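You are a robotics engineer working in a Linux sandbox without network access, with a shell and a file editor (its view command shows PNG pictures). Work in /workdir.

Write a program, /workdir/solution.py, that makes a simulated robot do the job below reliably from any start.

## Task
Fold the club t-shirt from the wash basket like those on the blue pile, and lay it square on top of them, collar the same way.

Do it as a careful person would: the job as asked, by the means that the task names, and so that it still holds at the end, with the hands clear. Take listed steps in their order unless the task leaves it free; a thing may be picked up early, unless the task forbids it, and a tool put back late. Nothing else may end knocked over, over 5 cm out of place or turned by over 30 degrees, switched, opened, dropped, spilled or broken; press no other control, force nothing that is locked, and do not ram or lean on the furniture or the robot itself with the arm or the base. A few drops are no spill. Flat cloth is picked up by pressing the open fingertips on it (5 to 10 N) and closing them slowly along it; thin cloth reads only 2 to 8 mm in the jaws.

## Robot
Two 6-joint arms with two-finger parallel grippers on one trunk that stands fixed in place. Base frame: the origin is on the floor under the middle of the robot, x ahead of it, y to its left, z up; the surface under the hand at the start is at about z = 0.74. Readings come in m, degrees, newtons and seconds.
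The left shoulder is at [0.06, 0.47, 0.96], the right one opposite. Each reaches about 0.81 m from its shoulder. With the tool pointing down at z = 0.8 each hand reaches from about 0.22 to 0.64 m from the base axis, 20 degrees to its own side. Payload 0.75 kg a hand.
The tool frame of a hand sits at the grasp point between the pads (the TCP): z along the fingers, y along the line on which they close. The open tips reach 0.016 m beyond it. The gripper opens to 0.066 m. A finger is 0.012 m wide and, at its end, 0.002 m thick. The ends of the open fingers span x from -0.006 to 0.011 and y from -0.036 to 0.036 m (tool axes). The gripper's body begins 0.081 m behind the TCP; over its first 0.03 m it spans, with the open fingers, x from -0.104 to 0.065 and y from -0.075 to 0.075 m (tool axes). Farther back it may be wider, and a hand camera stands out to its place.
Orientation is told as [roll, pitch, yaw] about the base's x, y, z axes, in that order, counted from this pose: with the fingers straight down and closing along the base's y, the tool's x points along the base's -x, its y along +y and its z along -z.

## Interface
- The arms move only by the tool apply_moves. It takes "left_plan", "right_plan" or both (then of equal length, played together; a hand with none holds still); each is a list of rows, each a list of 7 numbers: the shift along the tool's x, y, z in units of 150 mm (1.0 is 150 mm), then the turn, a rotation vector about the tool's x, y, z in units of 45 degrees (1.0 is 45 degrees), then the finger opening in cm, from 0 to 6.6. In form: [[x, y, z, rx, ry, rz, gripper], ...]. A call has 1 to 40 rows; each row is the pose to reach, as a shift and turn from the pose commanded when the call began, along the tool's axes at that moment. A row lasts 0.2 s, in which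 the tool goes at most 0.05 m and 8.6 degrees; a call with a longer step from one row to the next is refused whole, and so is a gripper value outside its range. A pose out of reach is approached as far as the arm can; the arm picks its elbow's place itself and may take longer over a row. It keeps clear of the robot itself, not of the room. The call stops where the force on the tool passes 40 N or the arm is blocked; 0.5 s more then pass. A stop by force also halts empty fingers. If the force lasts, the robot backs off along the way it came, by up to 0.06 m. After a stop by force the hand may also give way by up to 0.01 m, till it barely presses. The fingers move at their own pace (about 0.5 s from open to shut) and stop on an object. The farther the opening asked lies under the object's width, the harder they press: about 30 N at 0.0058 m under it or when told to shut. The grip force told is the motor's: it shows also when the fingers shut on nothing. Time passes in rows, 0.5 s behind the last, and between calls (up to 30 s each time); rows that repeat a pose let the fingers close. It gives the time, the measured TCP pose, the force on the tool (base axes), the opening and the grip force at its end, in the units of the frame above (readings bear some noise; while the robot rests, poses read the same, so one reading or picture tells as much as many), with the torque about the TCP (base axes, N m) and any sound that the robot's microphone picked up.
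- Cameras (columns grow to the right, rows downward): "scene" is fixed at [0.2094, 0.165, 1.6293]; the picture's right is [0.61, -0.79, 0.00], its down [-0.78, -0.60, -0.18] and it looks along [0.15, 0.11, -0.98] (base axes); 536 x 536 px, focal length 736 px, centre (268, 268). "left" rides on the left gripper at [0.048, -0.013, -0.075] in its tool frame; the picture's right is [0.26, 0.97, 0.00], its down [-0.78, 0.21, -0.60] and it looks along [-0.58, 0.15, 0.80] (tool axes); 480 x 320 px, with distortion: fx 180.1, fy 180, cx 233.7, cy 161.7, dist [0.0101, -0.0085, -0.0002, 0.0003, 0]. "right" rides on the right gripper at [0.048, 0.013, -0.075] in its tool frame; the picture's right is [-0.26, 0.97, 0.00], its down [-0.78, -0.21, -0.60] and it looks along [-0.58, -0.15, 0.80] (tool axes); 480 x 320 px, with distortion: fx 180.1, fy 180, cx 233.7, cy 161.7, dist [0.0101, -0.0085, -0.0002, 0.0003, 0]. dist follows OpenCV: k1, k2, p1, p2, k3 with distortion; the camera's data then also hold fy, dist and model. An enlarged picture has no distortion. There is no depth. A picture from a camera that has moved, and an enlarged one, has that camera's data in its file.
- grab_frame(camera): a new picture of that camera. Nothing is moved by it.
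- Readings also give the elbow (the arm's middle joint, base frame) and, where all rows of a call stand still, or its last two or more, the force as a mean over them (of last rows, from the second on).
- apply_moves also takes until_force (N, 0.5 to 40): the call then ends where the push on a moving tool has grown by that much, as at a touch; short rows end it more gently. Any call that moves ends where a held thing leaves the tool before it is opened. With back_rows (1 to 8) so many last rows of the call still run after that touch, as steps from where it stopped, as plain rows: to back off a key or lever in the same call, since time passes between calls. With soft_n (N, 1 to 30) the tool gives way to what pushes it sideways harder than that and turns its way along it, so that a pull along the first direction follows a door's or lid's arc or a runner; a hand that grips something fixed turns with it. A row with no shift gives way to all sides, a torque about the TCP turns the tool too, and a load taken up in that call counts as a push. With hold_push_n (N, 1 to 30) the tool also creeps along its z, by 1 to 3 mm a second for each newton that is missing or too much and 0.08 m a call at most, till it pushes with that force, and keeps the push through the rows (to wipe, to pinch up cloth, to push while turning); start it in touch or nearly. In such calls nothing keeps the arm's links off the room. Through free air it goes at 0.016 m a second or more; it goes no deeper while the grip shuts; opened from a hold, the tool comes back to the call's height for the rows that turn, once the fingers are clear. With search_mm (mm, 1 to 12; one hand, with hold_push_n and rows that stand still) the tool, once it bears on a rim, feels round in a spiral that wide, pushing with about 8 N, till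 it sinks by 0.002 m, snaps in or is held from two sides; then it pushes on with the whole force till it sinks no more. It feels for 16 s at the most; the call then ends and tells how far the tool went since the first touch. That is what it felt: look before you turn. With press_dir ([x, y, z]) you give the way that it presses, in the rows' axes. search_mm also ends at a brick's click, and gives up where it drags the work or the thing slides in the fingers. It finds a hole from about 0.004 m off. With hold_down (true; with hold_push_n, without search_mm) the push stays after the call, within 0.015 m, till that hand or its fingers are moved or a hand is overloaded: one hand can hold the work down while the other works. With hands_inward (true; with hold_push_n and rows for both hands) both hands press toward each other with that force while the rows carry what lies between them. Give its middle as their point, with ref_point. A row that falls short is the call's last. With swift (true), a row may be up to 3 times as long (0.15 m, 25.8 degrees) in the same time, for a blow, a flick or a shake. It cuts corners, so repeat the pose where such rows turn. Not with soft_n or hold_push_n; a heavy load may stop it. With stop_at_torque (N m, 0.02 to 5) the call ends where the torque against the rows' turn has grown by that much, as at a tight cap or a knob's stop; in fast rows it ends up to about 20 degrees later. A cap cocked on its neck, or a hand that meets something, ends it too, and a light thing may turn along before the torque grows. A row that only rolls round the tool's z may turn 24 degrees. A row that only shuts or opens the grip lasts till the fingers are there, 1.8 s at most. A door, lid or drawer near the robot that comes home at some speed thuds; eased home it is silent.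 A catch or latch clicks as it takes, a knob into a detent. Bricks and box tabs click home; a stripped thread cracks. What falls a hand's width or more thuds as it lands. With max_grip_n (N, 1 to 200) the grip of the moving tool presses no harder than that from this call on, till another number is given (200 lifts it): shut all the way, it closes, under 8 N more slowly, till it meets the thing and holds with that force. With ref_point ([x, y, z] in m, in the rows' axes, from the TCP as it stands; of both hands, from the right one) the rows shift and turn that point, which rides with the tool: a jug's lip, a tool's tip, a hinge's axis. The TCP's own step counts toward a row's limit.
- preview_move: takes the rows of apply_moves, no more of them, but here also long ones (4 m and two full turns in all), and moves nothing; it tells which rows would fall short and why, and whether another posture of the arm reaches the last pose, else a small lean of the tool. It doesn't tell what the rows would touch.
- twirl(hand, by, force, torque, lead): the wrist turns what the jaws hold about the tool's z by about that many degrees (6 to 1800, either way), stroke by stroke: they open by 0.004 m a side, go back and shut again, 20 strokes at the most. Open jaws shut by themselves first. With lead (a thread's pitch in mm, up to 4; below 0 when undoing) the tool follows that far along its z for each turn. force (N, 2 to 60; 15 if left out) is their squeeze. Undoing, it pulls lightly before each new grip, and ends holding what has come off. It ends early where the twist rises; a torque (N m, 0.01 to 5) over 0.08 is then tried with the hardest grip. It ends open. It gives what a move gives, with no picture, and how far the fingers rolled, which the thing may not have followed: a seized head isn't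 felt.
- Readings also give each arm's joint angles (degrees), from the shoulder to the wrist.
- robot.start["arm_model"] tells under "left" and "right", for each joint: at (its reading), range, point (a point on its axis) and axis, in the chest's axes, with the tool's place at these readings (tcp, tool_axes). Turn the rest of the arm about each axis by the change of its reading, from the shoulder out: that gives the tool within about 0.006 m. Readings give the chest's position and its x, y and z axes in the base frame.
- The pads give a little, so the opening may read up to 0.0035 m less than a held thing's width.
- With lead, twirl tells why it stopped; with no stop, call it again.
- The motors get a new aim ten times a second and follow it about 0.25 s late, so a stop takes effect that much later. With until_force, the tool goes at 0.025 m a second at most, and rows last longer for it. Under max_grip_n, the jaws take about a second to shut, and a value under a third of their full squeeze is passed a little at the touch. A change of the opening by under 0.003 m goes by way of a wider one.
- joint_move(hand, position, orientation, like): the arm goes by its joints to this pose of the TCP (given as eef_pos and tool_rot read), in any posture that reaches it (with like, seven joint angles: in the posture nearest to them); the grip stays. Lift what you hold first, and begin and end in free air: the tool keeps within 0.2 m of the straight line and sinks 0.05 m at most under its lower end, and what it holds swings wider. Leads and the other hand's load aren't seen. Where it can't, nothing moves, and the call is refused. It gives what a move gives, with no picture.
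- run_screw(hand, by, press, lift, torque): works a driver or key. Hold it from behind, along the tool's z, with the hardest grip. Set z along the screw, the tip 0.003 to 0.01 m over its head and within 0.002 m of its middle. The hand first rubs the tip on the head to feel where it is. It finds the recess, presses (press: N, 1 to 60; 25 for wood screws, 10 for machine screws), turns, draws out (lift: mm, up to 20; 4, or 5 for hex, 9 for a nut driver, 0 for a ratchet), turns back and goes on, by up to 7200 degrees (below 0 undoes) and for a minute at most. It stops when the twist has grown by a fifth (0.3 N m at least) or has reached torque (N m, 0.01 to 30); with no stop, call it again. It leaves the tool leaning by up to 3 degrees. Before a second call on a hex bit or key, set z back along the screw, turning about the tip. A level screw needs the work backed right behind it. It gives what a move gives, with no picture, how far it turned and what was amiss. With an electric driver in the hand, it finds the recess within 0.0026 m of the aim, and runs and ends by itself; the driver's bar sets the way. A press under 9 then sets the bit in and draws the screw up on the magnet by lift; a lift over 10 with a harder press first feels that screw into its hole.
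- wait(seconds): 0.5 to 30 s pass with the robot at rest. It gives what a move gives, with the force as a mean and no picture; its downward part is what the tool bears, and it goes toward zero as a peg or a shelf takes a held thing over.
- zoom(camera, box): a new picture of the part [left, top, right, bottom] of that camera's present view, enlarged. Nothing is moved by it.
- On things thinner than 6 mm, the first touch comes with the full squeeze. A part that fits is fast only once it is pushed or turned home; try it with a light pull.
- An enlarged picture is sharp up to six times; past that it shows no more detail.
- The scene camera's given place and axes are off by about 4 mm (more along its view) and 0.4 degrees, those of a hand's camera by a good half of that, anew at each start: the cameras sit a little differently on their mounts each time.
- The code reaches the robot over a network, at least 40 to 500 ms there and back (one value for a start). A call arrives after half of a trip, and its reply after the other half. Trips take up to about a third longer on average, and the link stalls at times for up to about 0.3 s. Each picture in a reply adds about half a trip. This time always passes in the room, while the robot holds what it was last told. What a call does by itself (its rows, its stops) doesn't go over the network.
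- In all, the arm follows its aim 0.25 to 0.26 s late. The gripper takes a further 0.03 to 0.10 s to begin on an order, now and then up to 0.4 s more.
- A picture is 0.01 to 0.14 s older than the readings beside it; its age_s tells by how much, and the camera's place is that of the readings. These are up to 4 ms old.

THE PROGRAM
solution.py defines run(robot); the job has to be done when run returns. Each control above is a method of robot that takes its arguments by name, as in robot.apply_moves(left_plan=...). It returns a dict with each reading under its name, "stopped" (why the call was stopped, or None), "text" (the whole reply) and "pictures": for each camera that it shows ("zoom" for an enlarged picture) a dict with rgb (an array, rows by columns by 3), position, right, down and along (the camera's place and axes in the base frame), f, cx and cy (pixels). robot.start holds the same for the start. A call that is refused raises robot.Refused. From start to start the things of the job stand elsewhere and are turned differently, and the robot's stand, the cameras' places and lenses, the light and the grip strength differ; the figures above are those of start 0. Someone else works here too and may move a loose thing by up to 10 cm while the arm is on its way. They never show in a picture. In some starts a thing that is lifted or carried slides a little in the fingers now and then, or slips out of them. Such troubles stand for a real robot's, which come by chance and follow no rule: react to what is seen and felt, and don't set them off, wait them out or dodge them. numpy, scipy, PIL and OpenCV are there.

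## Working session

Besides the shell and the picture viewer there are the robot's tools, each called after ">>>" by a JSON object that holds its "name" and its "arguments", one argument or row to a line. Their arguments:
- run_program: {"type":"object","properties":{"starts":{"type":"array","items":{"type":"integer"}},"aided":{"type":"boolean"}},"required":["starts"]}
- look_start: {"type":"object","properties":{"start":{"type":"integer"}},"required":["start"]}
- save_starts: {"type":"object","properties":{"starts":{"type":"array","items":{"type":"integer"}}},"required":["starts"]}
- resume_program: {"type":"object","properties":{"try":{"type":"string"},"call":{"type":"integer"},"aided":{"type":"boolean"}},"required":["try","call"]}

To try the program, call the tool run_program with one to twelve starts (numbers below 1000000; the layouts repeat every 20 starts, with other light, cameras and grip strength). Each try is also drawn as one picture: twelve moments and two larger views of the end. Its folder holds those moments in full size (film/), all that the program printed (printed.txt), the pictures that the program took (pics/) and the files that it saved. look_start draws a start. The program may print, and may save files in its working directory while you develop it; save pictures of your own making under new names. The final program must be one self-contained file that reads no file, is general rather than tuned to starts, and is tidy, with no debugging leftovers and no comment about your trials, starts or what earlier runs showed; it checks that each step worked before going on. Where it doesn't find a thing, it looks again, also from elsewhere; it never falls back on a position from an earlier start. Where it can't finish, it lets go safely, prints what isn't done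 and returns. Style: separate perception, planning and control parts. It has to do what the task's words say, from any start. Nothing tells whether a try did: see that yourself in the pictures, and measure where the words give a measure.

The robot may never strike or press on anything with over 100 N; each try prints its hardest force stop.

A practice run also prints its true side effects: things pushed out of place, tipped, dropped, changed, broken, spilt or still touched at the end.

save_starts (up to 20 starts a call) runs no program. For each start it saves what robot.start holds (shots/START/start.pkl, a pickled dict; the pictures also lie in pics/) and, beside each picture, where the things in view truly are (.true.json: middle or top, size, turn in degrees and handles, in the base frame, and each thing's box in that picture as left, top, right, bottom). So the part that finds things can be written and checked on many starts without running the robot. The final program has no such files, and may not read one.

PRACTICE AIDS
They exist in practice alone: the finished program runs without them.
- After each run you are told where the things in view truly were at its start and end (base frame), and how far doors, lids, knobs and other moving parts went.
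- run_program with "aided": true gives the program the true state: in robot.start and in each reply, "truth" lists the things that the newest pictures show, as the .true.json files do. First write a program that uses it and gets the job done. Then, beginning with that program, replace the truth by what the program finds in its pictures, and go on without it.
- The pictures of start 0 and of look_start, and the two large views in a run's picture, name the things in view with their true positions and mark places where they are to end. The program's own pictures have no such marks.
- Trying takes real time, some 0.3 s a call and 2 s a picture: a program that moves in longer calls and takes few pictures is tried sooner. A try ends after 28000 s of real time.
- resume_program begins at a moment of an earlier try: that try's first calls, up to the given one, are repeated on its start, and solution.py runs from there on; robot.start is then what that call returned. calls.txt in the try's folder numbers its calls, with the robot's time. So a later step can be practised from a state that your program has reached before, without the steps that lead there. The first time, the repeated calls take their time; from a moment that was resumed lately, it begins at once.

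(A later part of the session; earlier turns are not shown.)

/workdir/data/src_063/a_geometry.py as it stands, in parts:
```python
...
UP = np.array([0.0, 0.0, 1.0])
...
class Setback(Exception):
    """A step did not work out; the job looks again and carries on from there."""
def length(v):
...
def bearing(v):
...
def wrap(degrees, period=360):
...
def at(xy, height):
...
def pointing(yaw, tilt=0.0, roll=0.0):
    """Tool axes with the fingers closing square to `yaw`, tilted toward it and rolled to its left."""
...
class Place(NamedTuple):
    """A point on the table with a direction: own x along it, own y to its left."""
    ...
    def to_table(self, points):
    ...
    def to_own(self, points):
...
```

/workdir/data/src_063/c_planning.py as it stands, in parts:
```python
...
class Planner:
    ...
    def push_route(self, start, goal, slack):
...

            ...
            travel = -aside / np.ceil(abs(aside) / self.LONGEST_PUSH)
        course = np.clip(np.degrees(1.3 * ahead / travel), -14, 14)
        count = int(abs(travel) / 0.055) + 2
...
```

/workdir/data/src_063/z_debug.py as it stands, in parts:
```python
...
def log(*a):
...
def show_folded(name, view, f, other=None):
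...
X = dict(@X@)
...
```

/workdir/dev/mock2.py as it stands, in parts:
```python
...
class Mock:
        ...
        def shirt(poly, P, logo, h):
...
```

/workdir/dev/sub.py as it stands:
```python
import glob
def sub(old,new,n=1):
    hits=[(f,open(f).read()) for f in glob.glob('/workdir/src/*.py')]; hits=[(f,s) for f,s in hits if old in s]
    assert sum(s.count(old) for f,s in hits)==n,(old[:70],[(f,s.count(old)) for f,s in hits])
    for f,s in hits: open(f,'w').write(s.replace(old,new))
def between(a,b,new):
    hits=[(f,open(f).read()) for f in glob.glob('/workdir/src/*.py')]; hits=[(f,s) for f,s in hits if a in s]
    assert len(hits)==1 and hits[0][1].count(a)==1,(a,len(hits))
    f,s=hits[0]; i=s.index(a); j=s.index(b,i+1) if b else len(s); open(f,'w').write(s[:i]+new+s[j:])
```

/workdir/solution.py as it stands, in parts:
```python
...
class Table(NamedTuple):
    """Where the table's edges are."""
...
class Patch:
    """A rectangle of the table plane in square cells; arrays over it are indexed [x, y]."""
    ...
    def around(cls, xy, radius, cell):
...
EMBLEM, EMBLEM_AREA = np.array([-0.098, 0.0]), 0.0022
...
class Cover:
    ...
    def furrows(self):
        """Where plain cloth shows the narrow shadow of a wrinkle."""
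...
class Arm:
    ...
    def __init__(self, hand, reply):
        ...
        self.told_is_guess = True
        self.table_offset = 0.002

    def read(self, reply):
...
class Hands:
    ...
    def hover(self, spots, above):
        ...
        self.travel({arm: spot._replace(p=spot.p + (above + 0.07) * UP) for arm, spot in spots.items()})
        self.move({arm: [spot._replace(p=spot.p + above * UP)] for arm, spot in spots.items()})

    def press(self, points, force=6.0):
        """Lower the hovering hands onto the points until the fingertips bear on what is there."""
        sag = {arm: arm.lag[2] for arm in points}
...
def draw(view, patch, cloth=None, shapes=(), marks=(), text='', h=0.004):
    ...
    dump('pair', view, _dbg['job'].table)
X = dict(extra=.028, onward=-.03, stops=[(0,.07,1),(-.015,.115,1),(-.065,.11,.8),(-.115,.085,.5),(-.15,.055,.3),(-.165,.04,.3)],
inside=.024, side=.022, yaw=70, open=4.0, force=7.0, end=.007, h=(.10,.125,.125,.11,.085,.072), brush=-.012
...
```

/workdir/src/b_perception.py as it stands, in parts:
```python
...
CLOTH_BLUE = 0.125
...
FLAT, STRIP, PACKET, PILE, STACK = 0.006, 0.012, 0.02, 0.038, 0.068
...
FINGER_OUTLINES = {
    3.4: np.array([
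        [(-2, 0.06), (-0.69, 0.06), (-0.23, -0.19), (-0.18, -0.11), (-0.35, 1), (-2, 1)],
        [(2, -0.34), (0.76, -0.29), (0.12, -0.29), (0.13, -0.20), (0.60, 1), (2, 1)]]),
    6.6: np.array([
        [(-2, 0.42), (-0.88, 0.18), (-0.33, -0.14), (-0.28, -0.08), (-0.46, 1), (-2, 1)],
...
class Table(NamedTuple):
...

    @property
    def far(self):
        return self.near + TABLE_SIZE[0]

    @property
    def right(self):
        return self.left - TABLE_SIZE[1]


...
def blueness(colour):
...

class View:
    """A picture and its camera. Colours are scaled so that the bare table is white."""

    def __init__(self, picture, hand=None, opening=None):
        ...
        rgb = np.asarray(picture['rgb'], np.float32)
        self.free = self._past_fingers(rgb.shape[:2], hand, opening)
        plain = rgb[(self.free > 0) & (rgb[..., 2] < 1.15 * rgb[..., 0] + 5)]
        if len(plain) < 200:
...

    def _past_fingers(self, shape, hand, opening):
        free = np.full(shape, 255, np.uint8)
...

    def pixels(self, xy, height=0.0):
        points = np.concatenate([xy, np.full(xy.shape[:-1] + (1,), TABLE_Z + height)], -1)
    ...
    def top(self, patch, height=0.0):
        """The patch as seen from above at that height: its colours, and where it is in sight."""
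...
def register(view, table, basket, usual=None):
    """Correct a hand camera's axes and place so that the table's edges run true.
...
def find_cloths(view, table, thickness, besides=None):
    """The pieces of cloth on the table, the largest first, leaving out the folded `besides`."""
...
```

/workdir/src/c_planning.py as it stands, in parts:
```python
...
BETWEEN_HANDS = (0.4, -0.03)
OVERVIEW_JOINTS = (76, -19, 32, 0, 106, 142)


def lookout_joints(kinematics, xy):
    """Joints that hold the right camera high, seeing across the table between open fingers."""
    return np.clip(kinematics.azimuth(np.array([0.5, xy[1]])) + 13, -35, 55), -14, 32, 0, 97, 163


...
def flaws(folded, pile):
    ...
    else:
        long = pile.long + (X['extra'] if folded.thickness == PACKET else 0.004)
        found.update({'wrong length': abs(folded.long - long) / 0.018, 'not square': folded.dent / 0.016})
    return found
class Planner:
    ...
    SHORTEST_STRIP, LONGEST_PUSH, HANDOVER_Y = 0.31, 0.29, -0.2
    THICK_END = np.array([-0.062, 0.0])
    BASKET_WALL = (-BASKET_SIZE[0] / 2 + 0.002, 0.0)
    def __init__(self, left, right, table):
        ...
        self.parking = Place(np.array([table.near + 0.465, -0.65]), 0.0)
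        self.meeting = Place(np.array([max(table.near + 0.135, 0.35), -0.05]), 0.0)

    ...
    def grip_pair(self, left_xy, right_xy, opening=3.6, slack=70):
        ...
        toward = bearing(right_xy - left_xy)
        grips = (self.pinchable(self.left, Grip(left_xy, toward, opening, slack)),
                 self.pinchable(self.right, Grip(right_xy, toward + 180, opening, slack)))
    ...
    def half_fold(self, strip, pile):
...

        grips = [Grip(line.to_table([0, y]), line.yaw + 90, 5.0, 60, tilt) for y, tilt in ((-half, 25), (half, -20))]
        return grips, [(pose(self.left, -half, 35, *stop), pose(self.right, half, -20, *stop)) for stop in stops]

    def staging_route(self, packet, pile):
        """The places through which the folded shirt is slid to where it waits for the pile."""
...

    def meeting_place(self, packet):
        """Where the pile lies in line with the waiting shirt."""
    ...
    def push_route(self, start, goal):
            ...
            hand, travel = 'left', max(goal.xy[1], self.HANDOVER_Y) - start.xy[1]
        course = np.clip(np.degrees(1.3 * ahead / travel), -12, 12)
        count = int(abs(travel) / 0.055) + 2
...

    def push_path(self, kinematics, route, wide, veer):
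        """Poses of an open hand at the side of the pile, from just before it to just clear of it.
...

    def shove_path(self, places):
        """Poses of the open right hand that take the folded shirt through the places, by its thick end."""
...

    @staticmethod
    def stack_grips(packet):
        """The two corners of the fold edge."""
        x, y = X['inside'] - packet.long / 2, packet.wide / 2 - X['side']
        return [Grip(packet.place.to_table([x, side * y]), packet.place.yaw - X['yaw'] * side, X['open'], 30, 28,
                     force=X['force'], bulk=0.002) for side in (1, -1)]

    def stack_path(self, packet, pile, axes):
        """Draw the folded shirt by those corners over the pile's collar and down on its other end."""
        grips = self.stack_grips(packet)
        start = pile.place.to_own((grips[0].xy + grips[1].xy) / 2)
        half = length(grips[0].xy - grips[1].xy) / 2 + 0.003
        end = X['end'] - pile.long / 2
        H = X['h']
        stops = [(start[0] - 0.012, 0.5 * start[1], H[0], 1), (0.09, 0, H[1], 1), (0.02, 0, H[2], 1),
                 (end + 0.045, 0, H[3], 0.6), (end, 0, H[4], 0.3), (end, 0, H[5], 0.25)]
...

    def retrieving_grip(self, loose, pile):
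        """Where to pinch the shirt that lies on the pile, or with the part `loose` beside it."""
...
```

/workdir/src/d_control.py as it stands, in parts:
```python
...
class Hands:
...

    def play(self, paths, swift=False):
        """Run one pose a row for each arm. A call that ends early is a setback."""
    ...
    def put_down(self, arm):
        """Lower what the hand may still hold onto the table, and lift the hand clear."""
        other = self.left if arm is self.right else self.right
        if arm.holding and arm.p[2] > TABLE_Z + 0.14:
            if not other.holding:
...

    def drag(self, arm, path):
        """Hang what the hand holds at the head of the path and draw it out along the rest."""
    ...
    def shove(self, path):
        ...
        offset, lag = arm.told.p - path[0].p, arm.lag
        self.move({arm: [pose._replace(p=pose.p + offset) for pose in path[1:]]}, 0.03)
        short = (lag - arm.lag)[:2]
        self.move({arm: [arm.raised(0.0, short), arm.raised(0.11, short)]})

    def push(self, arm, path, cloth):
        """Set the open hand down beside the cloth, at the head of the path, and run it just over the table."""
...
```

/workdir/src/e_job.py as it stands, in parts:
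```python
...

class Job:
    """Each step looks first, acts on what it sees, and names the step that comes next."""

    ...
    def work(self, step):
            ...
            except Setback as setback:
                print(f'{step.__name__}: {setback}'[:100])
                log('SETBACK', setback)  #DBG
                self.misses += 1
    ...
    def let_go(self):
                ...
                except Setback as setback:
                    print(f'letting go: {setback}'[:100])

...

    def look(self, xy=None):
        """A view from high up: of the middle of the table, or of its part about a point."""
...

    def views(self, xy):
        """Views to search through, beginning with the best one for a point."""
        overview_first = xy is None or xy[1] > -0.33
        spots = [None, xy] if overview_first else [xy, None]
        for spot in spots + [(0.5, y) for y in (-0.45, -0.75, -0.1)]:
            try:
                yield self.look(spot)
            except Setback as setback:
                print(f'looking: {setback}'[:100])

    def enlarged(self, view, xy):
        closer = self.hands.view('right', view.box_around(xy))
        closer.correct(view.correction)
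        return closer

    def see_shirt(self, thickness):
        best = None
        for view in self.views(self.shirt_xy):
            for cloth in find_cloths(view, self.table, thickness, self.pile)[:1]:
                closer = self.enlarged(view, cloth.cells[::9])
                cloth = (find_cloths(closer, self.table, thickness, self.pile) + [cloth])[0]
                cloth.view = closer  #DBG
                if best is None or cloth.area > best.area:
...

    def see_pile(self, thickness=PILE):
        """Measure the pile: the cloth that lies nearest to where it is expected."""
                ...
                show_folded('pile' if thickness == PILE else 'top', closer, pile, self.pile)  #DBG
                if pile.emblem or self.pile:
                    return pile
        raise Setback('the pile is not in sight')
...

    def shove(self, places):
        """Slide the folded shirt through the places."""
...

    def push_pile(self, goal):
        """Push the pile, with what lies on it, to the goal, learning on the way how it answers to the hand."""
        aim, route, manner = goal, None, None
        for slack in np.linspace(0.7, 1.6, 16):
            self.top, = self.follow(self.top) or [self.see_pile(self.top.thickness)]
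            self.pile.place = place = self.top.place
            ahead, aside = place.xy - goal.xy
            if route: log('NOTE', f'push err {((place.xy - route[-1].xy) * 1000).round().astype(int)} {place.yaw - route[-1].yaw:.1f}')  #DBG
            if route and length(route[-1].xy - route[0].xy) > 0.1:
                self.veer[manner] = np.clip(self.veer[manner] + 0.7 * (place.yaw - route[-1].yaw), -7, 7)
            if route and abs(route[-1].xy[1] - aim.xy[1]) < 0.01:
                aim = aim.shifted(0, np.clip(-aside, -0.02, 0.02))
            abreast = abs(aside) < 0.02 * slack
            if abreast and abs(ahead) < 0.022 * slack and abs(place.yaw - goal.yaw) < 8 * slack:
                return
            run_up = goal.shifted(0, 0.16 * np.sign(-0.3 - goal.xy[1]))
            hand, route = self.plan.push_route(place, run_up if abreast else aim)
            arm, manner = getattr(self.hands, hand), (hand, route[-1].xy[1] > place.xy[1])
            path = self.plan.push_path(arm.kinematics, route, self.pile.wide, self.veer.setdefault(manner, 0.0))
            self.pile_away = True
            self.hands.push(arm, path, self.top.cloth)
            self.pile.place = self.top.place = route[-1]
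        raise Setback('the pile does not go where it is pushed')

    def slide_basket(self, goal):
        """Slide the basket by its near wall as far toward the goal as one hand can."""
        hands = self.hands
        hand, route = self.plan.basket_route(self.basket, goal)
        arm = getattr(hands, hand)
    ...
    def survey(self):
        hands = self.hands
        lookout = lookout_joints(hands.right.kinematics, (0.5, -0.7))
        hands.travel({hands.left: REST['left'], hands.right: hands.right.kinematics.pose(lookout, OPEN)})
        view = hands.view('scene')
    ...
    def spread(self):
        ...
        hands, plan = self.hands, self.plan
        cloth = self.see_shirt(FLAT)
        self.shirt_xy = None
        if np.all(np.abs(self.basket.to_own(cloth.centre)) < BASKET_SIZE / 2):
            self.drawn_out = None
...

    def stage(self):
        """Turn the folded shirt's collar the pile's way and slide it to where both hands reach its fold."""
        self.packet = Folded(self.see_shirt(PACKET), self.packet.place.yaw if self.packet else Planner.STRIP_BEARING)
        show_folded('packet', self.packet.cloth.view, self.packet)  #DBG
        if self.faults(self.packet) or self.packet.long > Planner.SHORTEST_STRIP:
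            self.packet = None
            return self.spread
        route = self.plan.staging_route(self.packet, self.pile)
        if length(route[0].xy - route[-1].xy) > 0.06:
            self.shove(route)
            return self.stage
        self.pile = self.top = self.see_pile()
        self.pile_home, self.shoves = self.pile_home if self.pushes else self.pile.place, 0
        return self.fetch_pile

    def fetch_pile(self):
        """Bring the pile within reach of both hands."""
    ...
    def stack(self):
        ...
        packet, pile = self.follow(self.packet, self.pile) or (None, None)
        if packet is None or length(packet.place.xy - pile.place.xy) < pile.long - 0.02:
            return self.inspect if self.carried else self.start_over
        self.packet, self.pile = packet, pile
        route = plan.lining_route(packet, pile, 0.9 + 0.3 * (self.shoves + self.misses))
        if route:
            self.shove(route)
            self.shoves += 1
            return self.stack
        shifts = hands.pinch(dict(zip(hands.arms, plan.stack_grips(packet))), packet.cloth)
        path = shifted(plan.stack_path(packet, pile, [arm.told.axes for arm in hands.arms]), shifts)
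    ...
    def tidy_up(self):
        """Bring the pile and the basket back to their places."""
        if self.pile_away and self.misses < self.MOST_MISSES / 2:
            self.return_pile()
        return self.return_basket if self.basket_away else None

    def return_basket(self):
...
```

View /tmp/m.png

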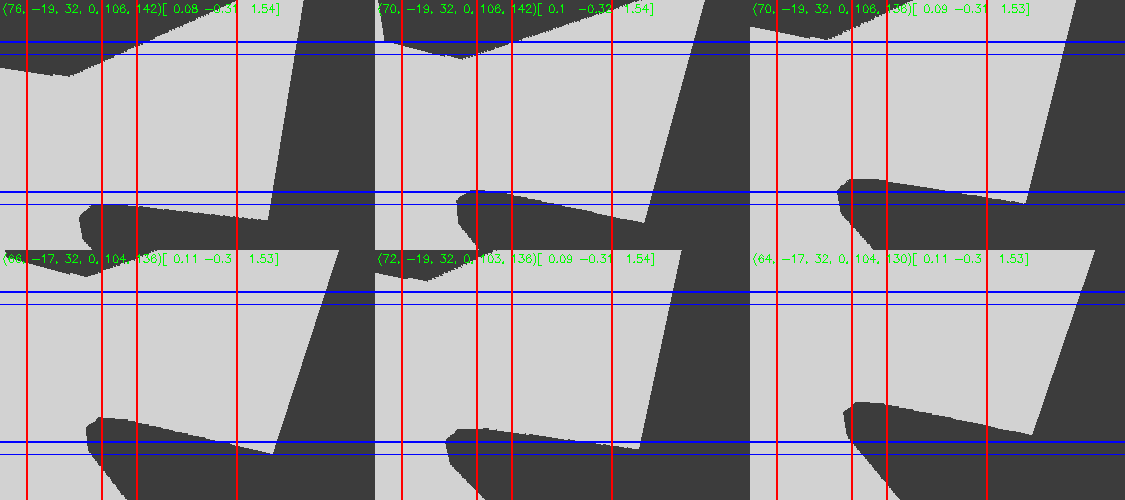

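```bash
cd /workdir; cp -r src data/src_064
cd dev; cat > /tmp/p.py <<'EOF'
from sub import *
# --- looking ---
sub("OVERVIEW_JOINTS = (76, -19, 32, 0, 106, 142)\n", """
# Joints that hold the right camera over the middle of the table, and over its part by the wall.
OVERVIEWS = [(76, -19, 32, 0, 106, 142), (71, -19, 32, 0, 104, 136)]
""")
sub("""def lookout_joints(kinematics, xy):
    \"\"\"Joints that hold the right camera high, seeing across the table between open fingers.\"\"\"
    return np.clip(kinematics.azimuth(np.array([0.5, xy[1]])) + 13, -35, 55), -14, 32, 0, 97, 163
""", """def lookouts(kinematics, xy):
    \"\"\"Joints that hold the right camera high, seeing the table between open fingers; the best for a point first.\"\"\"
    across = [(np.clip(kinematics.azimuth(np.array([0.5, y])) + 13, -35, 55), -14, 32, 0, 97, 163)
              for y in (xy[1], -0.75, -0.45, -0.1)]
    overviews = OVERVIEWS if xy[0] < 0.55 else OVERVIEWS[::-1]
    return overviews + across[:0:-1] if xy[1] > -0.33 else across[:3] + overviews
""")
between("    def look(self, xy=None):", "    def enlarged(self", '''    def views(self, xy):
        """Views from high up to search through, beginning with the best one for a point."""
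        hands, right = self.hands, self.hands.right
        for joints in lookouts(right.kinematics, xy):
            try:
                hands.travel({hands.left: REST['left'], right: right.kinematics.pose(joints, OPEN)})
                hands.pause()
                view = hands.view('right')
                _, usual = min(self.corrections, key=lambda c: length(c[0] - view.position), default=(None, None))
                register(view, self.table, self.basket, usual)
            except Setback as setback:
                report('looking', setback)
                continue
            self.corrections.append((view.position, view.correction[:3] @ view.axes))
            yield view

    def look(self, xy):
        for view in self.views(xy):
            return view
        raise Setback('the table is not in sight')

''')
between("    def see_shirt(self, thickness):", "    def see_pile(self", '''    def see_shirt(self, thickness, expected=BETWEEN_HANDS):
        """The shirt from a view that shows all of it. If there is none, it may cling to a hand."""
        best, clinging = None, []
        for view in self.views(expected):
            clinging.append(view.cloth_at_tips)
            for cloth in find_cloths(view, self.table, thickness, self.pile)[:1]:
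                closer = self.enlarged(view, cloth.cells[::9])
                cloth = (find_cloths(closer, self.table, thickness, self.pile) + [cloth])[0]
                cloth.view = closer  #DBG
                if best is None or cloth.area > best.area:
                    best = cloth
                if cloth.hidden_edge < (0.12 if thickness == FLAT else 0.05) and cloth.area > 0.9 * best.area:
                    return cloth
        for arm, clings in zip(self.hands.arms, (self.hands.view('left').cloth_at_tips, all(clinging))):
            if clings and self.hands.view(arm.hand).cloth_at_tips:
                self.hands.strip_off(arm, *self.plan.stripping_poses(arm.hand))
                raise Setback('the shirt clung to a finger')
        if best is None:
            raise Setback('the shirt is not in sight')
        return best

''')
sub("""        lookout = lookout_joints(hands.right.kinematics, (0.5, -0.7))
""", """        lookout = lookouts(hands.right.kinematics, (0.5, -0.7))[0]
""")
sub("""        cloth = self.see_shirt(FLAT)
        self.shirt_xy = None
""", """        cloth = self.see_shirt(FLAT, self.shirt_xy)
        self.shirt_xy = BETWEEN_HANDS
""")
sub("""                print(f'{step.__name__}: {setback}'[:100])
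""", """                report(step.__name__, setback)
""")
sub("""print(f'letting go: {setback}'[:100])""", """report('letting go', setback)""")
sub("""class Job:
""", """def report(doing, setback):
    print(f'{doing}: {setback}'[:100])


class Job:
""")
# --- cloth at the tips ---
sub("""        self.free = self._past_fingers(rgb.shape[:2], hand, opening)
""", """        self.fingers = [] if hand is None else np.int32(self.centre + self.focal * finger_outlines(hand, opening))
        self.free = np.full(rgb.shape[:2], 255, np.uint8)
        for finger in self.fingers:
            cv2.fillPoly(self.free, [finger], 0)
        self.free = cv2.erode(self.free, np.ones((round(0.11 * self.focal[0]),) * 2, np.uint8))
""")
between("    def _past_fingers(self", "    def pixels(self", '''    @property
    def cloth_at_tips(self):
        """Whether cloth shows right beside a fingertip."""
        blue, reach = blueness(self.colour) > CLOTH_BLUE, round(0.09 * self.focal[0])
        tips = (finger[2] for finger in self.fingers)
        return any(blue[v - reach:v + reach, u - reach:u + reach].mean() > 0.06 for u, v in tips)

''')
sub("""class View:
""", """def finger_outlines(hand, opening):
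    (narrow, inner), (wide, outer) = FINGER_OUTLINES.items()
    return (inner + (outer - inner) * (opening - narrow) / (wide - narrow)) * [1 if hand == 'right' else -1, 1]


class View:
""")
sub("""    def retrieving_grip(self""", '''    @staticmethod
    def stripping_poses(hand):
        """A way for that hand to trail cloth over the table, and the spot at which the other hand pins it."""
        side = 1 if hand == 'left' else -1
        trail = [Pose(at((0.36, side * y - 0.08), height), pointing(-70 * side, 25), OPEN)
                 for y, height in ((0.15, 0.45), (0.0, 0.3), (-0.03, 0.14), (0.09, 0.03))]
        return trail, Pose(at((0.36, -0.02 * side - 0.08), 0.02), pointing(70 * side, 25), OPEN)

    def retrieving_grip(self''')
sub("""    def drag(self, arm, path):""", '''    def strip_off(self, arm, trail, spot):
        """Pull off cloth that clings to a finger: trail it, hold it down with the other hand and draw away."""
        other = self.other(arm)
        self.travel({other: REST[other.hand]})
        self.travel({arm: trail[0]})
        self.move({arm: trail[1:]})
        self.hover({other: spot}, 0.05)
        self.press({other: spot.p + 0.006 * UP})
        self.move({other: [Pose(opening=SHUT)]})
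        self.move({arm: [Pose(arm.told.p - 0.2 * arm.told.axes[:, 2])]}, 0.015)
        self.release([other])

    def drag(self, arm, path):''')
sub("""        other = self.left if arm is self.right else self.right
""", """        other = self.other(arm)
""")
sub("""    def play(self, paths""", """    def other(self, arm):
        return self.left if arm is self.right else self.right

    def play(self, paths""")
# --- spreading ---
sub("""        sides = [] if flatness < 0.8 or cloth.area < 0.06 else \\""", """        sides = [] if lie.score + 8 * cloth.area < 0.98 or cloth.area < 0.06 else \\""")
sub("""Grip(left_xy, toward, opening, slack)),""", """Grip(left_xy, toward, opening, slack, bulk=0.0026)),""")
sub("""        grips = [Grip(line.to_table([0, y]), line.yaw + 90, 5.0, 60, tilt) for y, tilt in ((-half, 25), (half, -20))]
""", """        grips = [Grip(line.to_table([0, y]), line.yaw + 90, 5.0, 60, tilt, bulk=0.003)
                 for y, tilt in ((-half, 25), (half, -20))]
""")
# --- staging ---
sub("max(table.near + 0.135, 0.35), -0.05", "max(table.near + 0.12, 0.335), -0.05")
sub("THICK_END = np.array([-0.062, 0.0])", "THICK_END = np.array([-0.058, 0.0])")
between("    def staging_route(self", "    def meeting_place(self", '''    def staging_route(self, packet, pile, place, slack):
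        """The places through which the folded shirt is slid in line with the pile's collar; none if it is there.

        Over a long way it is steered like a barrow, so that its limp end need not slide sideways.
        """
        start, goal = packet.place, place.shifted((pile.long + packet.long) / 2 + 0.04)
        ahead, aside = np.abs(goal.to_own(start.xy))
        grips = map(self.pinchable, (self.left, self.right), self.stack_grips(packet))
        if max(ahead / 0.03, aside / 0.028, abs(start.yaw - goal.yaw) / 8) < slack and all(grips):
            return []
        if start.yaw > -50:
            return [start, goal]
        wheel, radius = 0.05, 0.06
        hub, end = start.to_table([wheel, radius]), goal.shifted(wheel)
        track = [Place(hub, yaw).shifted(0, -radius) for yaw in np.linspace(start.yaw, 35, 5)]
        course = bearing(end.xy - track[-1].xy)
        track += [Place(end.xy, course).shifted(-0.12), Place(end.xy, course).shifted(-0.02), end]
        return [place.shifted(-wheel) for place in track]

''')
between("    def stage(self):", "    def fetch_pile(self", '''    def stage(self):
        """Turn the folded shirt's collar the pile's way and slide it to where both hands reach its fold."""
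        expected = self.packet.place if self.packet else Place(BETWEEN_HANDS, Planner.STRIP_BEARING)
        self.packet = Folded(self.see_shirt(PACKET, expected.xy), expected.yaw)
        show_folded('packet', self.packet.cloth.view, self.packet)  #DBG
        if self.faults(self.packet) or self.packet.long > Planner.SHORTEST_STRIP or self.misses > 3:
            self.packet = None
            return self.spread
        if self.line_up(self.plan.meeting):
            return self.stage
        self.pile = self.top = self.see_pile()
        self.pile_home, self.shoves = self.pile_home if self.pushes else self.pile.place, 0
        return self.fetch_pile

''')
between("    def shove(self, places):", "    def push_pile(self", '''    def line_up(self, place):
        """Slide the folded shirt in line with a pile at that place, if need be. Tells whether it was moved."""
        route = self.plan.staging_route(self.packet, self.pile, place, 1 + 0.2 * (self.shoves + self.misses))
        if not route:
            return False
        arm, path = self.hands.right, self.plan.shove_path(route)
        self.hands.bear_on(path[0])
        self.shoves += len(route) == 2
        try:
            self.hands.shove(path)
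        finally:
            turned = wrap(bearing(arm.axes[:2, 1]) - bearing(path[0].axes[:2, 1]))
            self.packet.place = Place(arm.p[:2], route[0].yaw + turned).shifted(*-Planner.THICK_END)
        return True

''')
sub("""        if packet is None or length(packet.place.xy - pile.place.xy) < pile.long - 0.02:
""", """        if packet is None or length(packet.place.xy - pile.place.xy) < pile.long - 0.02 or self.misses > 4:
""")
sub("""        route = plan.lining_route(packet, pile, 0.9 + 0.3 * (self.shoves + self.misses))
        if route:
            self.shove(route)
            self.shoves += 1
            return self.stack
""", """        if self.line_up(pile.place):
            return self.stack
""")
sub("""        self.move({arm: [pose._replace(p=pose.p + offset) for pose in path[1:]]}, 0.03)
""", """        for pose in path[1:]:
            offset += np.clip((arm.force[2] - 6.5) / 1500, -0.004, 0.004) * UP
            self.move({arm: [pose._replace(p=pose.p + offset)]}, 0.03)
""")
sub("""        long = pile.long + (X['extra'] if folded.thickness == PACKET else 0.004)
        found.update({'wrong length': abs(folded.long - long) / 0.018, 'not square': folded.dent / 0.016})""",
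"""        long = pile.long + (0.033 if folded.thickness == PACKET else 0.012)
        found.update({'wrong length': abs(folded.long - long) / 0.022, 'not square': folded.dent / 0.018})""")
# --- pushing ---
between("    def push_pile(self, goal):", "    def slide_basket(self", '''    def push_pile(self, goal):
        """Push the pile, with what lies on it, to the goal, learning on the way how it answers to the hand."""
        aim, route, manner = goal, None, None
        for slack in np.linspace(0.85, 1.4, 16):
            self.top, = self.follow(self.top) or [self.see_pile(self.top.thickness)]
            self.pile.place = place = self.top.place
            aside = place.xy[1] - goal.xy[1]
            if route: log('NOTE', f'push err {((place.xy - route[-1].xy) * 1000).round().astype(int)} {place.yaw - route[-1].yaw:.1f}')  #DBG
            if route and length(route[-1].xy - route[0].xy) > 0.1:
                self.veer[manner] = np.clip(self.veer[manner] + 0.7 * (place.yaw - route[-1].yaw), -7, 7)
            if route and abs(route[-1].xy[1] - aim.xy[1]) < 0.01:
                aim = aim.shifted(0, np.clip(-aside, -0.02, 0.02))
            if length(place.xy - goal.xy) < 0.026 * slack and abs(place.yaw - goal.yaw) < 8 * slack:
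                return
            run_up = goal.shifted(0, 0.16 * np.sign(-0.3 - goal.xy[1]))
            hand, route = self.plan.push_route(place, run_up if abs(aside) < 0.016 else aim)
            arm, manner = getattr(self.hands, hand), (hand, route[-1].xy[1] > place.xy[1])
            path = self.plan.push_path(arm.kinematics, route, self.pile.wide, self.veer.setdefault(manner, 0.0))
            self.hands.set_down(arm, path[:2], self.top.cloth)
            self.pile_away = True
            try:
                self.hands.push(arm, path[1:])
            finally:
                reached = np.argmin([length((pose.p - arm.p)[:2]) for pose in path[1:]])
                self.pile.place = self.top.place = (route + route[-1:])[reached]
        raise Setback('the pile does not go where it is pushed')

''')
between("    def push(self, arm, path, cloth):", None, '''    def set_down(self, arm, poses, cloth):
        """Lower the open hand to the first pose, keeping its distance from the cloth's side at the second."""
        self.hover({arm: poses[0]}, 0.035 + cloth.cover.thickness)
        aim = poses[0].p + self.correction(arm, cloth, poses[1].p[:2]) * [0, 1, 0] - arm.lag[2] * UP
        free = arm.force[2]
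        self.move({arm: [Pose(np.append(aim[:2], arm.told.p[2])), Pose(aim + 0.026 * UP)]}, 0.02)
        for height in (0.012, 0.002):
            if arm.force[2] - free > 6:
                raise Setback('the fingers came down on something')
            self.move({arm: [Pose(aim + height * UP)]})

    def push(self, arm, path):
        """Run the open hand along the path just over the table, easing it where its tips drag."""
        relief = 0.0
        for pose in path:
            self.move({arm: [pose._replace(p=pose.p + (relief - arm.lag[2]) * UP)]}, 0.025)
            above = arm.p[2] - pose.p[2]
            if above > 0.013 and pose is not path[-1]:
                raise Setback('the fingers rode up on the pile')
            if arm.force[2] > 3.5:
                relief = min(above + arm.force[2] / 2000, 0.01)
        self.move({arm: [arm.raised(0.14)]})
''')
between("    def push_path(self", "    def shove_path(self", '''    @staticmethod
    def push_path(kinematics, route, wide, veer):
        """Poses of an open hand at the side of the pile, from just before it to just clear of it.

        On the way home the tips lead, so that the tapering fingers square the pile and spare the top shirt.
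        """
        way = np.sign(route[-1].xy[1] - route[0].xy[1])
        poses = []
        for place in [route[0].shifted(0, -0.032 * way), *route, route[-1].shifted(0, -0.025 * way)]:
            p, yaw = at(place.to_table([0, -way * (wide / 2 + 0.002)]), 0.025), place.yaw + 90 * way - veer
            axes = kinematics.upright(p, yaw) if way > 0 else kinematics.level(p, yaw, tilt=24)
            poses.append(Pose(at(p, tip_drop(axes, OPEN) + 0.005), axes, OPEN))
        return poses

''')
sub("1.3 * ahead / travel), -12, 12)", "1.3 * ahead / travel), -14, 14)")
sub("""                if pile.emblem or self.pile:
""", """                if (pile.emblem or thickness == STACK) and pile.long < Planner.SHORTEST_STRIP:
""")
sub("""        \"\"\"Bring the pile and the basket back to their places.\"\"\"
        if self.pile_away and self.misses < self.MOST_MISSES / 2:
            self.return_pile()
        return self.return_basket if self.basket_away else None
""", """        \"\"\"Bring the pile back to its place, and the basket too unless the shirt lies in its way.\"\"\"
        if self.pile_away:
            self.return_pile()
        return self.return_basket if self.basket_away and self.carried else None
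""")
EOF
PYTHONPATH=. python3 /tmp/p.py; cd ..; sed -i 's/extra=.028/extra=.021/' dev/X.txt; grep -n "shirt_xy\|lookout_joints\|OVERVIEW_J\|lining_route" src/*.py dev/mock2.py; cat dev/mock2.py
```

```text
src/e_job.py:18:        self.shirt_xy = self.packet = self.top = None
src/e_job.py:231:        self.shirt_xy = heaps[0].centre if heaps else np.array([self.table.near + 0.25, self.table.left - 0.25])
src/e_job.py:232:        self.basket = find_basket(view, self.shirt_xy)
src/e_job.py:234:            self.basket = Place(self.shirt_xy, 0.0)
src/e_job.py:248:            self.shirt_xy = self.basket.xy
src/e_job.py:268:        cloth = self.see_shirt(FLAT, self.shirt_xy)
src/e_job.py:269:        self.shirt_xy = BETWEEN_HANDS
"""Offline dry run of solution.py with a scripted cloth and a flat renderer: mock2.py layout..."""
import sys, os, pickle, json, runpy, glob, traceback
sys.path.insert(0, '/workdir/dev')
from kin import *
S = runpy.run_path('/workdir/solution.py'); Place = S['Place']; A = np.array
TABS={0:(.23,.39),1:(.18,.34),2:(.23,.09),3:(.18,.14),4:(.18,.19),5:(.18,.24),6:(.23,.14),7:(.23,.09),8:(.18,.34),9:(.18,.24),10:(.23,.29),11:(.18,.14),12:(.23,.09),13:(.23,.14),14:(.18,.19),15:(.23,.09),16:(.18,.34),17:(.18,.34),18:(.23,.09),19:(.23,.29)}
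class Mock:
    class Refused(Exception): pass
    def __init__(s, n):
        s.start = pickle.load(open(f'/workdir/shots/{n}/start.pkl', 'rb')); s.near, s.end = TABS[n]
        b = [t for t in json.load(open(f'/workdir/shots/{n}/pics/000_scene.true.json'))['things'] if 'wash' in t['name']][0]
        s.basket = Place(A(b['centre'][:2]), b['yaw'] + 90); s.home = s.basket
        s.c = {h: [A(s.start[h + '_eef_pos']) + [0, 0, .006], TOOL_DOWN.copy(), 6.6] for h in ('left', 'right')}; s.t = 0; s.k = 0; s.onb = {}
        dy = min(s.end - .03, .12) - .06; sh = S['SHIRT_CORNERS']; fo = S['folded_outline']
        s.pile = Place(A([s.near + .203 + .1, s.end - .98]), 1); s.veer = float(os.environ.get('VEER', -5)); s.slip = 0; s.pile0 = s.pile; s.bad = int(os.environ.get('BAD', 0))
        s.states = [None, (A([(0.4,-.05),(.28,-.1),(.33,-.25),(.39,-.33),(.55,-.27)]), Place(A([0,dy]),0), 0), (A([(.35,.02),(.33,-.2),(.4,-.46),(.52,-.43),(.46,-.2)]), Place(A([0,dy]),0), 0),
            (A([p for p in sh if p[0] > -.2 or p[1] > 0]), Place(A([.583, -.307+dy]), -21), 1), (sh, Place(A([.56, -.396+dy]), -69), 1),
            (fo(.435, .18).points, Place(A([.335, -.375]), -102), 1), None, (fo(.253, .185).points, Place(A([.37, -.2]), -100), 1), (fo(.232, .185).points, s.pile.shifted(0, .04 * s.bad), 1)]
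    def reply(s):
        r = dict(s.start); r['clock'] = s.t; r['text'] = ''
        for h, (p, R, g) in s.c.items():
            r[h + '_eef_pos'] = p; r[h + '_tool_rot'] = to_rpy(R); r[h + '_finger_gap'] = max(g / 100, 0.007); r[h + '_ft_force'] = [0, 0, max(0, 2200 * (.759 + .012 * (s.k == 7 and abs(s.states[7][1].to_own(p[:2]) + [.11, 0]).max() < .12) + .054 * (s.k == 8 and abs(s.pile.to_own(p[:2])[1]) < .09) - p[2]))]
        return r
    def apply_moves(s, left_plan=None, right_plan=None, swift=False, **kw):
        adv = False; trk = {h: [s.c[h][:2]] for h in s.c}
        for h, pl in (('left', left_plan), ('right', right_plan)):
            if pl is None: continue
            assert len(pl) <= 40
            p0, R0, g = s.c[h]; a = A([[0] * 7] + pl); k = 3 if swift else 1
            assert np.linalg.norm(np.diff(a[:, :3], axis=0), axis=1).max() * .15 <= .05 * k, 'step'
            rs = Rot.from_rotvec(a[:, 3:6] * 45, degrees=True)
            assert np.degrees((rs[:-1].inv() * rs[1:]).magnitude()).max() <= 8.6 * k, 'turn'
            for i in range(1, len(a)):
                p, R, g = s.c[h]; q, Q, o = p0 + R0 @ a[i, :3] * .15, R0 @ rs[i].as_matrix(), a[i, 6]; assert 0 <= o <= 6.6
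                assert margin(ik(h, q, Q)) > 0, ('reach', h, q)
                d = np.degrees(np.arctan2(Q[1, 1], Q[0, 1]) - np.arctan2(R[1, 1], R[0, 1]))
                carry = lambda P: Place(Place(q[:2], d).to_table(P.xy - p[:2]), S['wrap'](P.yaw + d))
                if g > 0 and o == 0: s.onb[h] = p[2] > .77 and np.linalg.norm(s.basket.to_table([-.115, 0]) - q[:2]) < .03
                if g == 0 and s.onb.get(h): s.basket = carry(s.basket)
                if g == 0 and o > 0 and not s.onb.get(h): adv = True
                if g == o == 6.6 and p[2] < .78:
                    own = s.states[7][1].to_own(p[:2])
                    if s.k == 7 and -.23 < own[0] < 0 and abs(own[1]) < .09: s.states[7] = (s.states[7][0], carry(s.states[7][1]), 1)
                    own = s.pile.shifted(-.1015).to_own(q[:2]); yaw = S['wrap'](np.degrees(np.arctan2(Q[1, 1], Q[0, 1])) + s.veer, 180)
                    if abs(own[0]) < .06 and .04 < abs(own[1]) < .091:
                        c = s.pile.shifted(-.1015); c = Place(c.xy, yaw); own = c.to_own(q[:2]); s.pile = c.shifted(.1015, own[1] - .091 * np.sign(own[1])); s.slip = max(s.slip, abs(own[0]))
                        s.states[8] = (s.states[8][0], s.pile.shifted(0, .04 * s.bad), 1)
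                s.c[h] = [q, Q, o]; trk[h].append((q, Q))
            n = len(pl)
        HP = A([[0, y, z] for y in (-.03, .03) for z in (.01, -.04)] + [[x, y, z] for x, y in ((0, .07), (0, -.07), (-.1, 0), (-.05, 0), (.065, 0), (0, 0), (.03, .04), (.03, -.04), (-.03, .04), (-.03, -.04)) for z in (-.085, -.11)] + [[x, y, z] for x in (-.03, .03) for y in (-.03, .03) for z in (-.15, -.2)])
        for i in range(n + 1):
            P = [t[min(i, len(t) - 1)] for t in trk.values()]; a, b = [p + HP @ R.T for p, R in P]; d = np.linalg.norm(a[:, None] - b, axis=-1).min()
            if d < .055: print(f'  close {d:.3f} t {s.t:.0f} row {i} swift {swift}', P[0][0].round(2), P[1][0].round(2)); break
        s.k += adv; s.k += s.k == 6
        if s.k == 9: s.k = 1; s.states[1] = (.1 * A([S['heading'](a) for a in range(0, 360, 60)]), Place(A([.64, -.18]), 0), 0); s.bad = 0; s.states[7] = (s.states[7][0], Place(A([.37, -.2]), -100), 1); s.states[8] = (s.states[8][0], s.pile, 1)
        s.t += .2 * n + .7
        return s.reply()
    def render(s, c, W, H):
        u, v = np.meshgrid(np.arange(W) + .5, np.arange(H) + .5)
        d = (u - c['cx'])[..., None] / c['f'] * c['right'] + (v - c['cy'])[..., None] / c['f'] * c['down'] + c['along']
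        im = np.zeros((H, W, 3), np.uint8); im[:] = 50
        def paint(poly, h, col, w=0):
            xy = c['position'][:2] + d[..., :2] * ((.74 + h - c['position'][2]) / np.minimum(d[..., 2:], -1e-3))
            m = np.zeros((2200, 1200), np.uint8); P = np.int32((A(poly) + [0, 1.4]) * 1000)
            cv2.polylines(m, [P], True, 255, w) if w else cv2.fillPoly(m, [P], 255)
            im[cv2.remap(m, np.float32(((xy + [0, 1.4]) * 1000).clip(-9e3, 9e3)), None, 0) > 0] = col
        paint([(s.near, s.end), (s.near + .604, s.end), (s.near + .604, s.end - 1.2), (s.near, s.end - 1.2)], 0, (205, 195, 165))
        paint(s.basket.to_table(S['basket_rim']()), .06, (160, 150, 130)); paint(s.basket.to_table(S['basket_rim']()), .06, (235, 225, 200), 9)
        circ = A([S['heading'](a) for a in range(0, 360, 20)])
        def shirt(poly, P, logo, h):
            paint(P.to_table(poly), 0.003, (60, 90, 125)); paint(P.to_table(poly), h, (60, 90, 125))
            if logo: paint(P.to_table(S['EMBLEM'] + .036 * circ), h, (220, 210, 180)); paint(P.to_table(S['EMBLEM'] + [.014, .05] * circ), h, (200, 50, 45))
        shirt(S['folded_outline'](.229, .189).points, s.pile, 1, .04)
        shirt(*(s.states[s.k] or (.08 * circ, s.basket, 0)), (.06, .02, .02, .005, .005, .012, .012, .02, .06)[s.k])
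        return dict(c, rgb=cv2.GaussianBlur(im, (0, 0), .8))
    def cam(s, camera):
        if camera == 'scene': return {k: v for k, v in s.start['pictures']['scene'].items()}, 536, 536
        p, R, g = s.c[camera]; y = 1 if camera == 'right' else -1
        return dict(position=p + R @ [.048, .013 * y, -.075], right=R @ [-.256 * y, .967, 0], down=R @ [-.776, -.206 * y, -.596], along=R @ [-.576, -.153 * y, .803], f=180, cx=233.7, cy=161.7), 480, 320
    def grab_frame(s, camera): return dict(s.reply(), pictures={camera: s.render(*s.cam(camera))})
    def zoom(s, camera, box):
        c, W, H = s.cam(camera); assert 0 <= box[0] < box[2] <= W and 0 <= box[1] < box[3] <= H; k = W / (box[2] - box[0])
        return dict(s.reply(), pictures={'zoom': s.render(dict(c, f=c['f'] * k, cx=(c['cx'] - box[0]) * k, cy=(c['cy'] - box[1]) * k), W, H)})
    def joint_move(s, hand, position, orientation, like):
        s.c[hand][:2] = A(position), Rot.from_euler('xyz', orientation, degrees=True).as_matrix() @ TOOL_DOWN; return s.reply()
    def wait(s, **k): return s.reply()
for n in sys.argv[1:]:
    d = f'/tmp/mock{n}'; os.makedirs(d, exist_ok=True); os.chdir(d); [os.remove(f) for f in glob.glob('*')]
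    m = Mock(int(n))
    try: runpy.run_path('/workdir/solution.py')['run'](m); print(n, 'state', m.k, 'time', round(m.t), 'basket', (m.basket.xy - m.home.xy).round(3), 'pile', (m.pile.xy - m.pile0.xy).round(3), round(m.pile.yaw), 'slip', round(m.slip, 3))
    except Exception: print(n, traceback.format_exc()[-900:])
```

```bash
cd /workdir/dev; cat > /tmp/p.py <<'EOF'
from sub import *
sub("if self.basket_away and self.carried else None", "if self.basket_away and not self.undone else None")
sub("unless the shirt lies in its way", "unless the shirt may lie in its way")
sub("""        self.table_offset = 0.002
""", """        self.table_offset, self.tare = 0.002, 0.0
""")
sub("""    @property
    def holding(self):""", """    @property
    def load(self):
        \"\"\"How much harder the hand bears down than when it last hovered.\"\"\"
        return self.force[2] - self.tare

    @property
    def holding(self):""")
sub("""        self.move({arm: [spot._replace(p=spot.p + above * UP)] for arm, spot in spots.items()})
""", """        self.move({arm: [spot._replace(p=spot.p + above * UP)] for arm, spot in spots.items()})
        for arm in spots:
            arm.tare = arm.force[2]
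""")
sub("(arm.force[2] - 6.5) / 1500", "(arm.load - 6) / 1500")
sub("""        free = arm.force[2]
        self.move({arm: [Pose(np.append""", """        self.move({arm: [Pose(np.append""")
sub("if arm.force[2] - free > 6:", "if arm.load > 6:")
sub("""            if arm.force[2] > 3.5:
                relief = min(above + arm.force[2] / 2000, 0.01)""", """            if arm.load > 3.5:
                relief = min(above + arm.load / 2000, 0.01)""")
EOF
PYTHONPATH=. python3 /tmp/p.py; cd ..; python3 dev/build.py clock=900; cat > dev/ld.py <<'EOF'
import sys,os,pickle,glob; sys.path.insert(0,'/workdir'); os.makedirs('/tmp/w',exist_ok=True); os.chdir('/tmp/w')
from solution import *
def load(f):
    d=pickle.load(open(f,'rb')); v=View.__new__(View); v.__dict__.update(d['view']); v.colour=np.float32(v.colour)
    return v,Table(d['table']['near'],d['table']['left']),d['truth']
EOF
cat > /tmp/t.py <<'EOF'
from ld import *
ims=[]
for f in sorted(glob.glob('/workdir/runs/063*/d*_top.pkl')+glob.glob('/workdir/runs/05[4-9]*/d*_top.pkl')):
    v,t,tr=load(f); c=find_cloths(v,t,STACK)[0]; F=Folded(c,0.)
    print(f[14:-4],f'L {F.long:.3f} W {F.wide:.3f} b {F.bulge:.3f} d {F.dent:.3f} wr {F.wrinkled*1e4:.1f}',F.emblem and ((F.emblem.xy-EMBLEM).round(3),round(F.emblem.yaw)),tr['top_z'],tr.get('size'))
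    p=Patch.around(F.place.xy,.15,.001); im=draw(v,p,None,[c.cover.patch.xy[c.cover.furrows()][::2]],[],f[14:-8],STACK); ims.append(im[:300,:300])
while len(ims)%6: ims.append(0*ims[0])
cv2.imwrite('/tmp/m.png',np.vstack([np.hstack(ims[i:i+6]) for i in range(0,len(ims),6)])[...,::-1])
print(tr)
EOF
PYTHONPATH=dev python3 /tmp/t.py; (python3 -W ignore dev/mock2.py 12 0 & VEER=5 BAD=1 python3 -W ignore dev/mock2.py 3 10; wait)
```

```text
2051 lines
  close 0.051 t 252 row 15 swift True [0.53 0.02 0.88] [ 0.53 -0.12  0.88]
  close 0.051 t 256 row 0 swift False [0.53 0.02 0.88] [ 0.53 -0.12  0.88]
  close 0.051 t 257 row 0 swift False [0.53 0.02 0.81] [ 0.53 -0.12  0.81]
12 state 8 time 365 basket [0.007 0.004] pile [-0. -0.] 0 slip 0.017
  close 0.051 t 220 row 15 swift True [0.53 0.02 0.88] [ 0.53 -0.12  0.88]
  close 0.051 t 223 row 0 swift False [0.53 0.02 0.88] [ 0.53 -0.12  0.88]
  close 0.051 t 224 row 0 swift False [0.53 0.02 0.81] [ 0.53 -0.12  0.81]
0 state 8 time 323 basket [0.001 0.001] pile [-0.011  0.015] 3 slip 0.016
  close 0.051 t 232 row 15 swift True [0.51 0.02 0.88] [ 0.51 -0.12  0.88]
  close 0.051 t 236 row 0 swift False [0.51 0.02 0.88] [ 0.51 -0.12  0.88]
  close 0.051 t 237 row 0 swift False [0.51 0.02 0.81] [ 0.51 -0.12  0.81]
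  close 0.051 t 539 row 15 swift True [0.51 0.02 0.88] [ 0.51 -0.12  0.88]
  close 0.051 t 543 row 0 swift False [0.51 0.02 0.88] [ 0.51 -0.12  0.88]
  close 0.051 t 544 row 0 swift False [0.51 0.02 0.81] [ 0.51 -0.12  0.81]
3 state 8 time 649 basket [ 0.005 -0.001] pile [0.003 0.011] 1 slip 0.015
  close 0.051 t 238 row 15 swift True [0.53 0.02 0.88] [ 0.53 -0.12  0.88]
  close 0.051 t 241 row 0 swift False [0.53 0.02 0.88] [ 0.53 -0.12  0.88]
  close 0.051 t 242 row 0 swift False [0.53 0.02 0.81] [ 0.53 -0.12  0.81]
  close 0.051 t 525 row 15 swift True [0.53 0.02 0.88] [ 0.53 -0.12  0.88]
  close 0.051 t 528 row 0 swift False [0.53 0.02 0.88] [ 0.53 -0.12  0.88]
  close 0.051 t 529 row 0 swift False [0.53 0.02 0.81] [ 0.53 -0.12  0.81]
10 state 8 time 629 basket [0.001 0.001] pile [0.003 0.006] 1 slip 0.013Traceback (most recent call last):
  File "/tmp/t.py", line 1, in <module>
    from ld import *
  File "/workdir/dev/ld.py", line 2, in <module>
    from solution import *
  File "/workdir/solution.py", line 11, in <module>
    import cv2
ModuleNotFoundError: No module named 'cv2'
```

View /tmp/m.png

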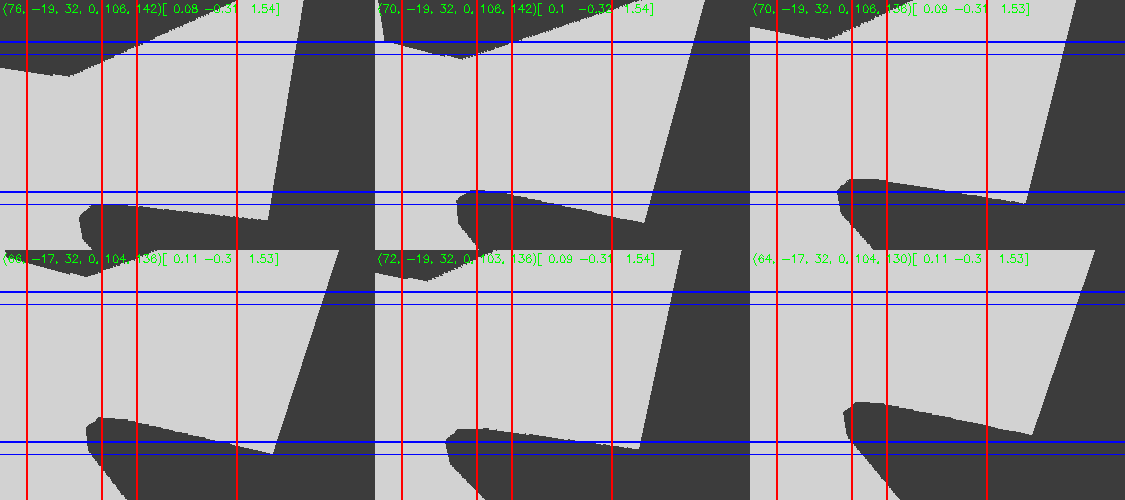

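```bash
cd /workdir; cp /tmp/t.py dev/t10.py; python3 dev/t10.py
```

```text
054_start181/d028_top L 0.224 W 0.182 b 0.006 d 0.007 wr 0.0 (array([-0.003,  0.   ]), -2) 0.827 None
054_start182/d034_top L 0.208 W 0.204 b 0.015 d 0.053 wr 3.2 (array([-0.006, -0.025]), 14) 0.831 None
054_start185/d034_top L 0.221 W 0.192 b 0.010 d 0.016 wr 1.9 (array([-0.006, -0.001]), 6) 0.828 None
054_start186/d035_top L 0.218 W 0.182 b 0.008 d 0.006 wr 1.1 (array([-0.001,  0.004]), -4) 0.829 None
056_start202/d038_top L 0.210 W 0.161 b 0.002 d 0.009 wr 0.0 (array([0.006, 0.006]), 0) 0.779 None
056_start203/d031_top L 0.229 W 0.164 b 0.006 d 0.008 wr 0.2 (array([-0.015,  0.005]), 1) 0.81 None
056_start204/d031_top L 0.214 W 0.164 b 0.003 d 0.010 wr 0.0 (array([0.004, 0.003]), 0) 0.795 None
056_start208/d026_top L 0.215 W 0.170 b 0.001 d 0.010 wr 0.0 (array([0.004, 0.002]), 1) 0.78 None
057_start222/d038_top L 0.243 W 0.168 b 0.010 d 0.011 wr 7.0 (array([-0.015, -0.025]), -7) 0.841 None
057_start223/d029_top L 0.213 W 0.174 b 0.009 d 0.006 wr 0.0 (array([ 0.001, -0.013]), 4) 0.824 None
057_start227/d028_top L 0.218 W 0.173 b 0.017 d 0.009 wr 3.4 (array([-0.004, -0.009]), -11) 0.833 None
057_start238/d035_top L 0.244 W 0.167 b 0.020 d 0.011 wr 2.3 (array([ 0.008, -0.029]), -2) 0.834 None
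058_start222/d004_top L 0.261 W 0.202 b 0.025 d 0.037 wr 1.3 (array([ 0.007, -0.009]), -10) 0.82 None
059_start222/d004_top L 0.265 W 0.164 b 0.017 d 0.017 wr 1.2 (array([ 0.  , -0.02]), -6) 0.827 None
063_start223/d024_top L 0.220 W 0.192 b 0.009 d 0.015 wr 0.0 (array([0.009, 0.004]), 5) 0.817 None
063_start223/d044_top L 0.223 W 0.183 b 0.002 d 0.009 wr 1.1 (array([ 0.007, -0.014]), 3) 0.819 None
{'name': 'blue club t-shirt', 'centre': [0.368, -0.812, 0.794], 'corners': [[0.283, -0.905, 0.788], [0.485, -0.893, 0.794], [0.473, -0.72, 0.803], [0.266, -0.729, 0.802]], 'top_z': 0.819, 'own_corners': [[0.445, -0.795, 0.79], [0.442, -0.835, 0.791], [0.416, -0.746, 0.801], [0.414, -0.857, 0.791]], 'lies_open': 0.27, 'neck': [0.484, -0.805, 0.783]}
```

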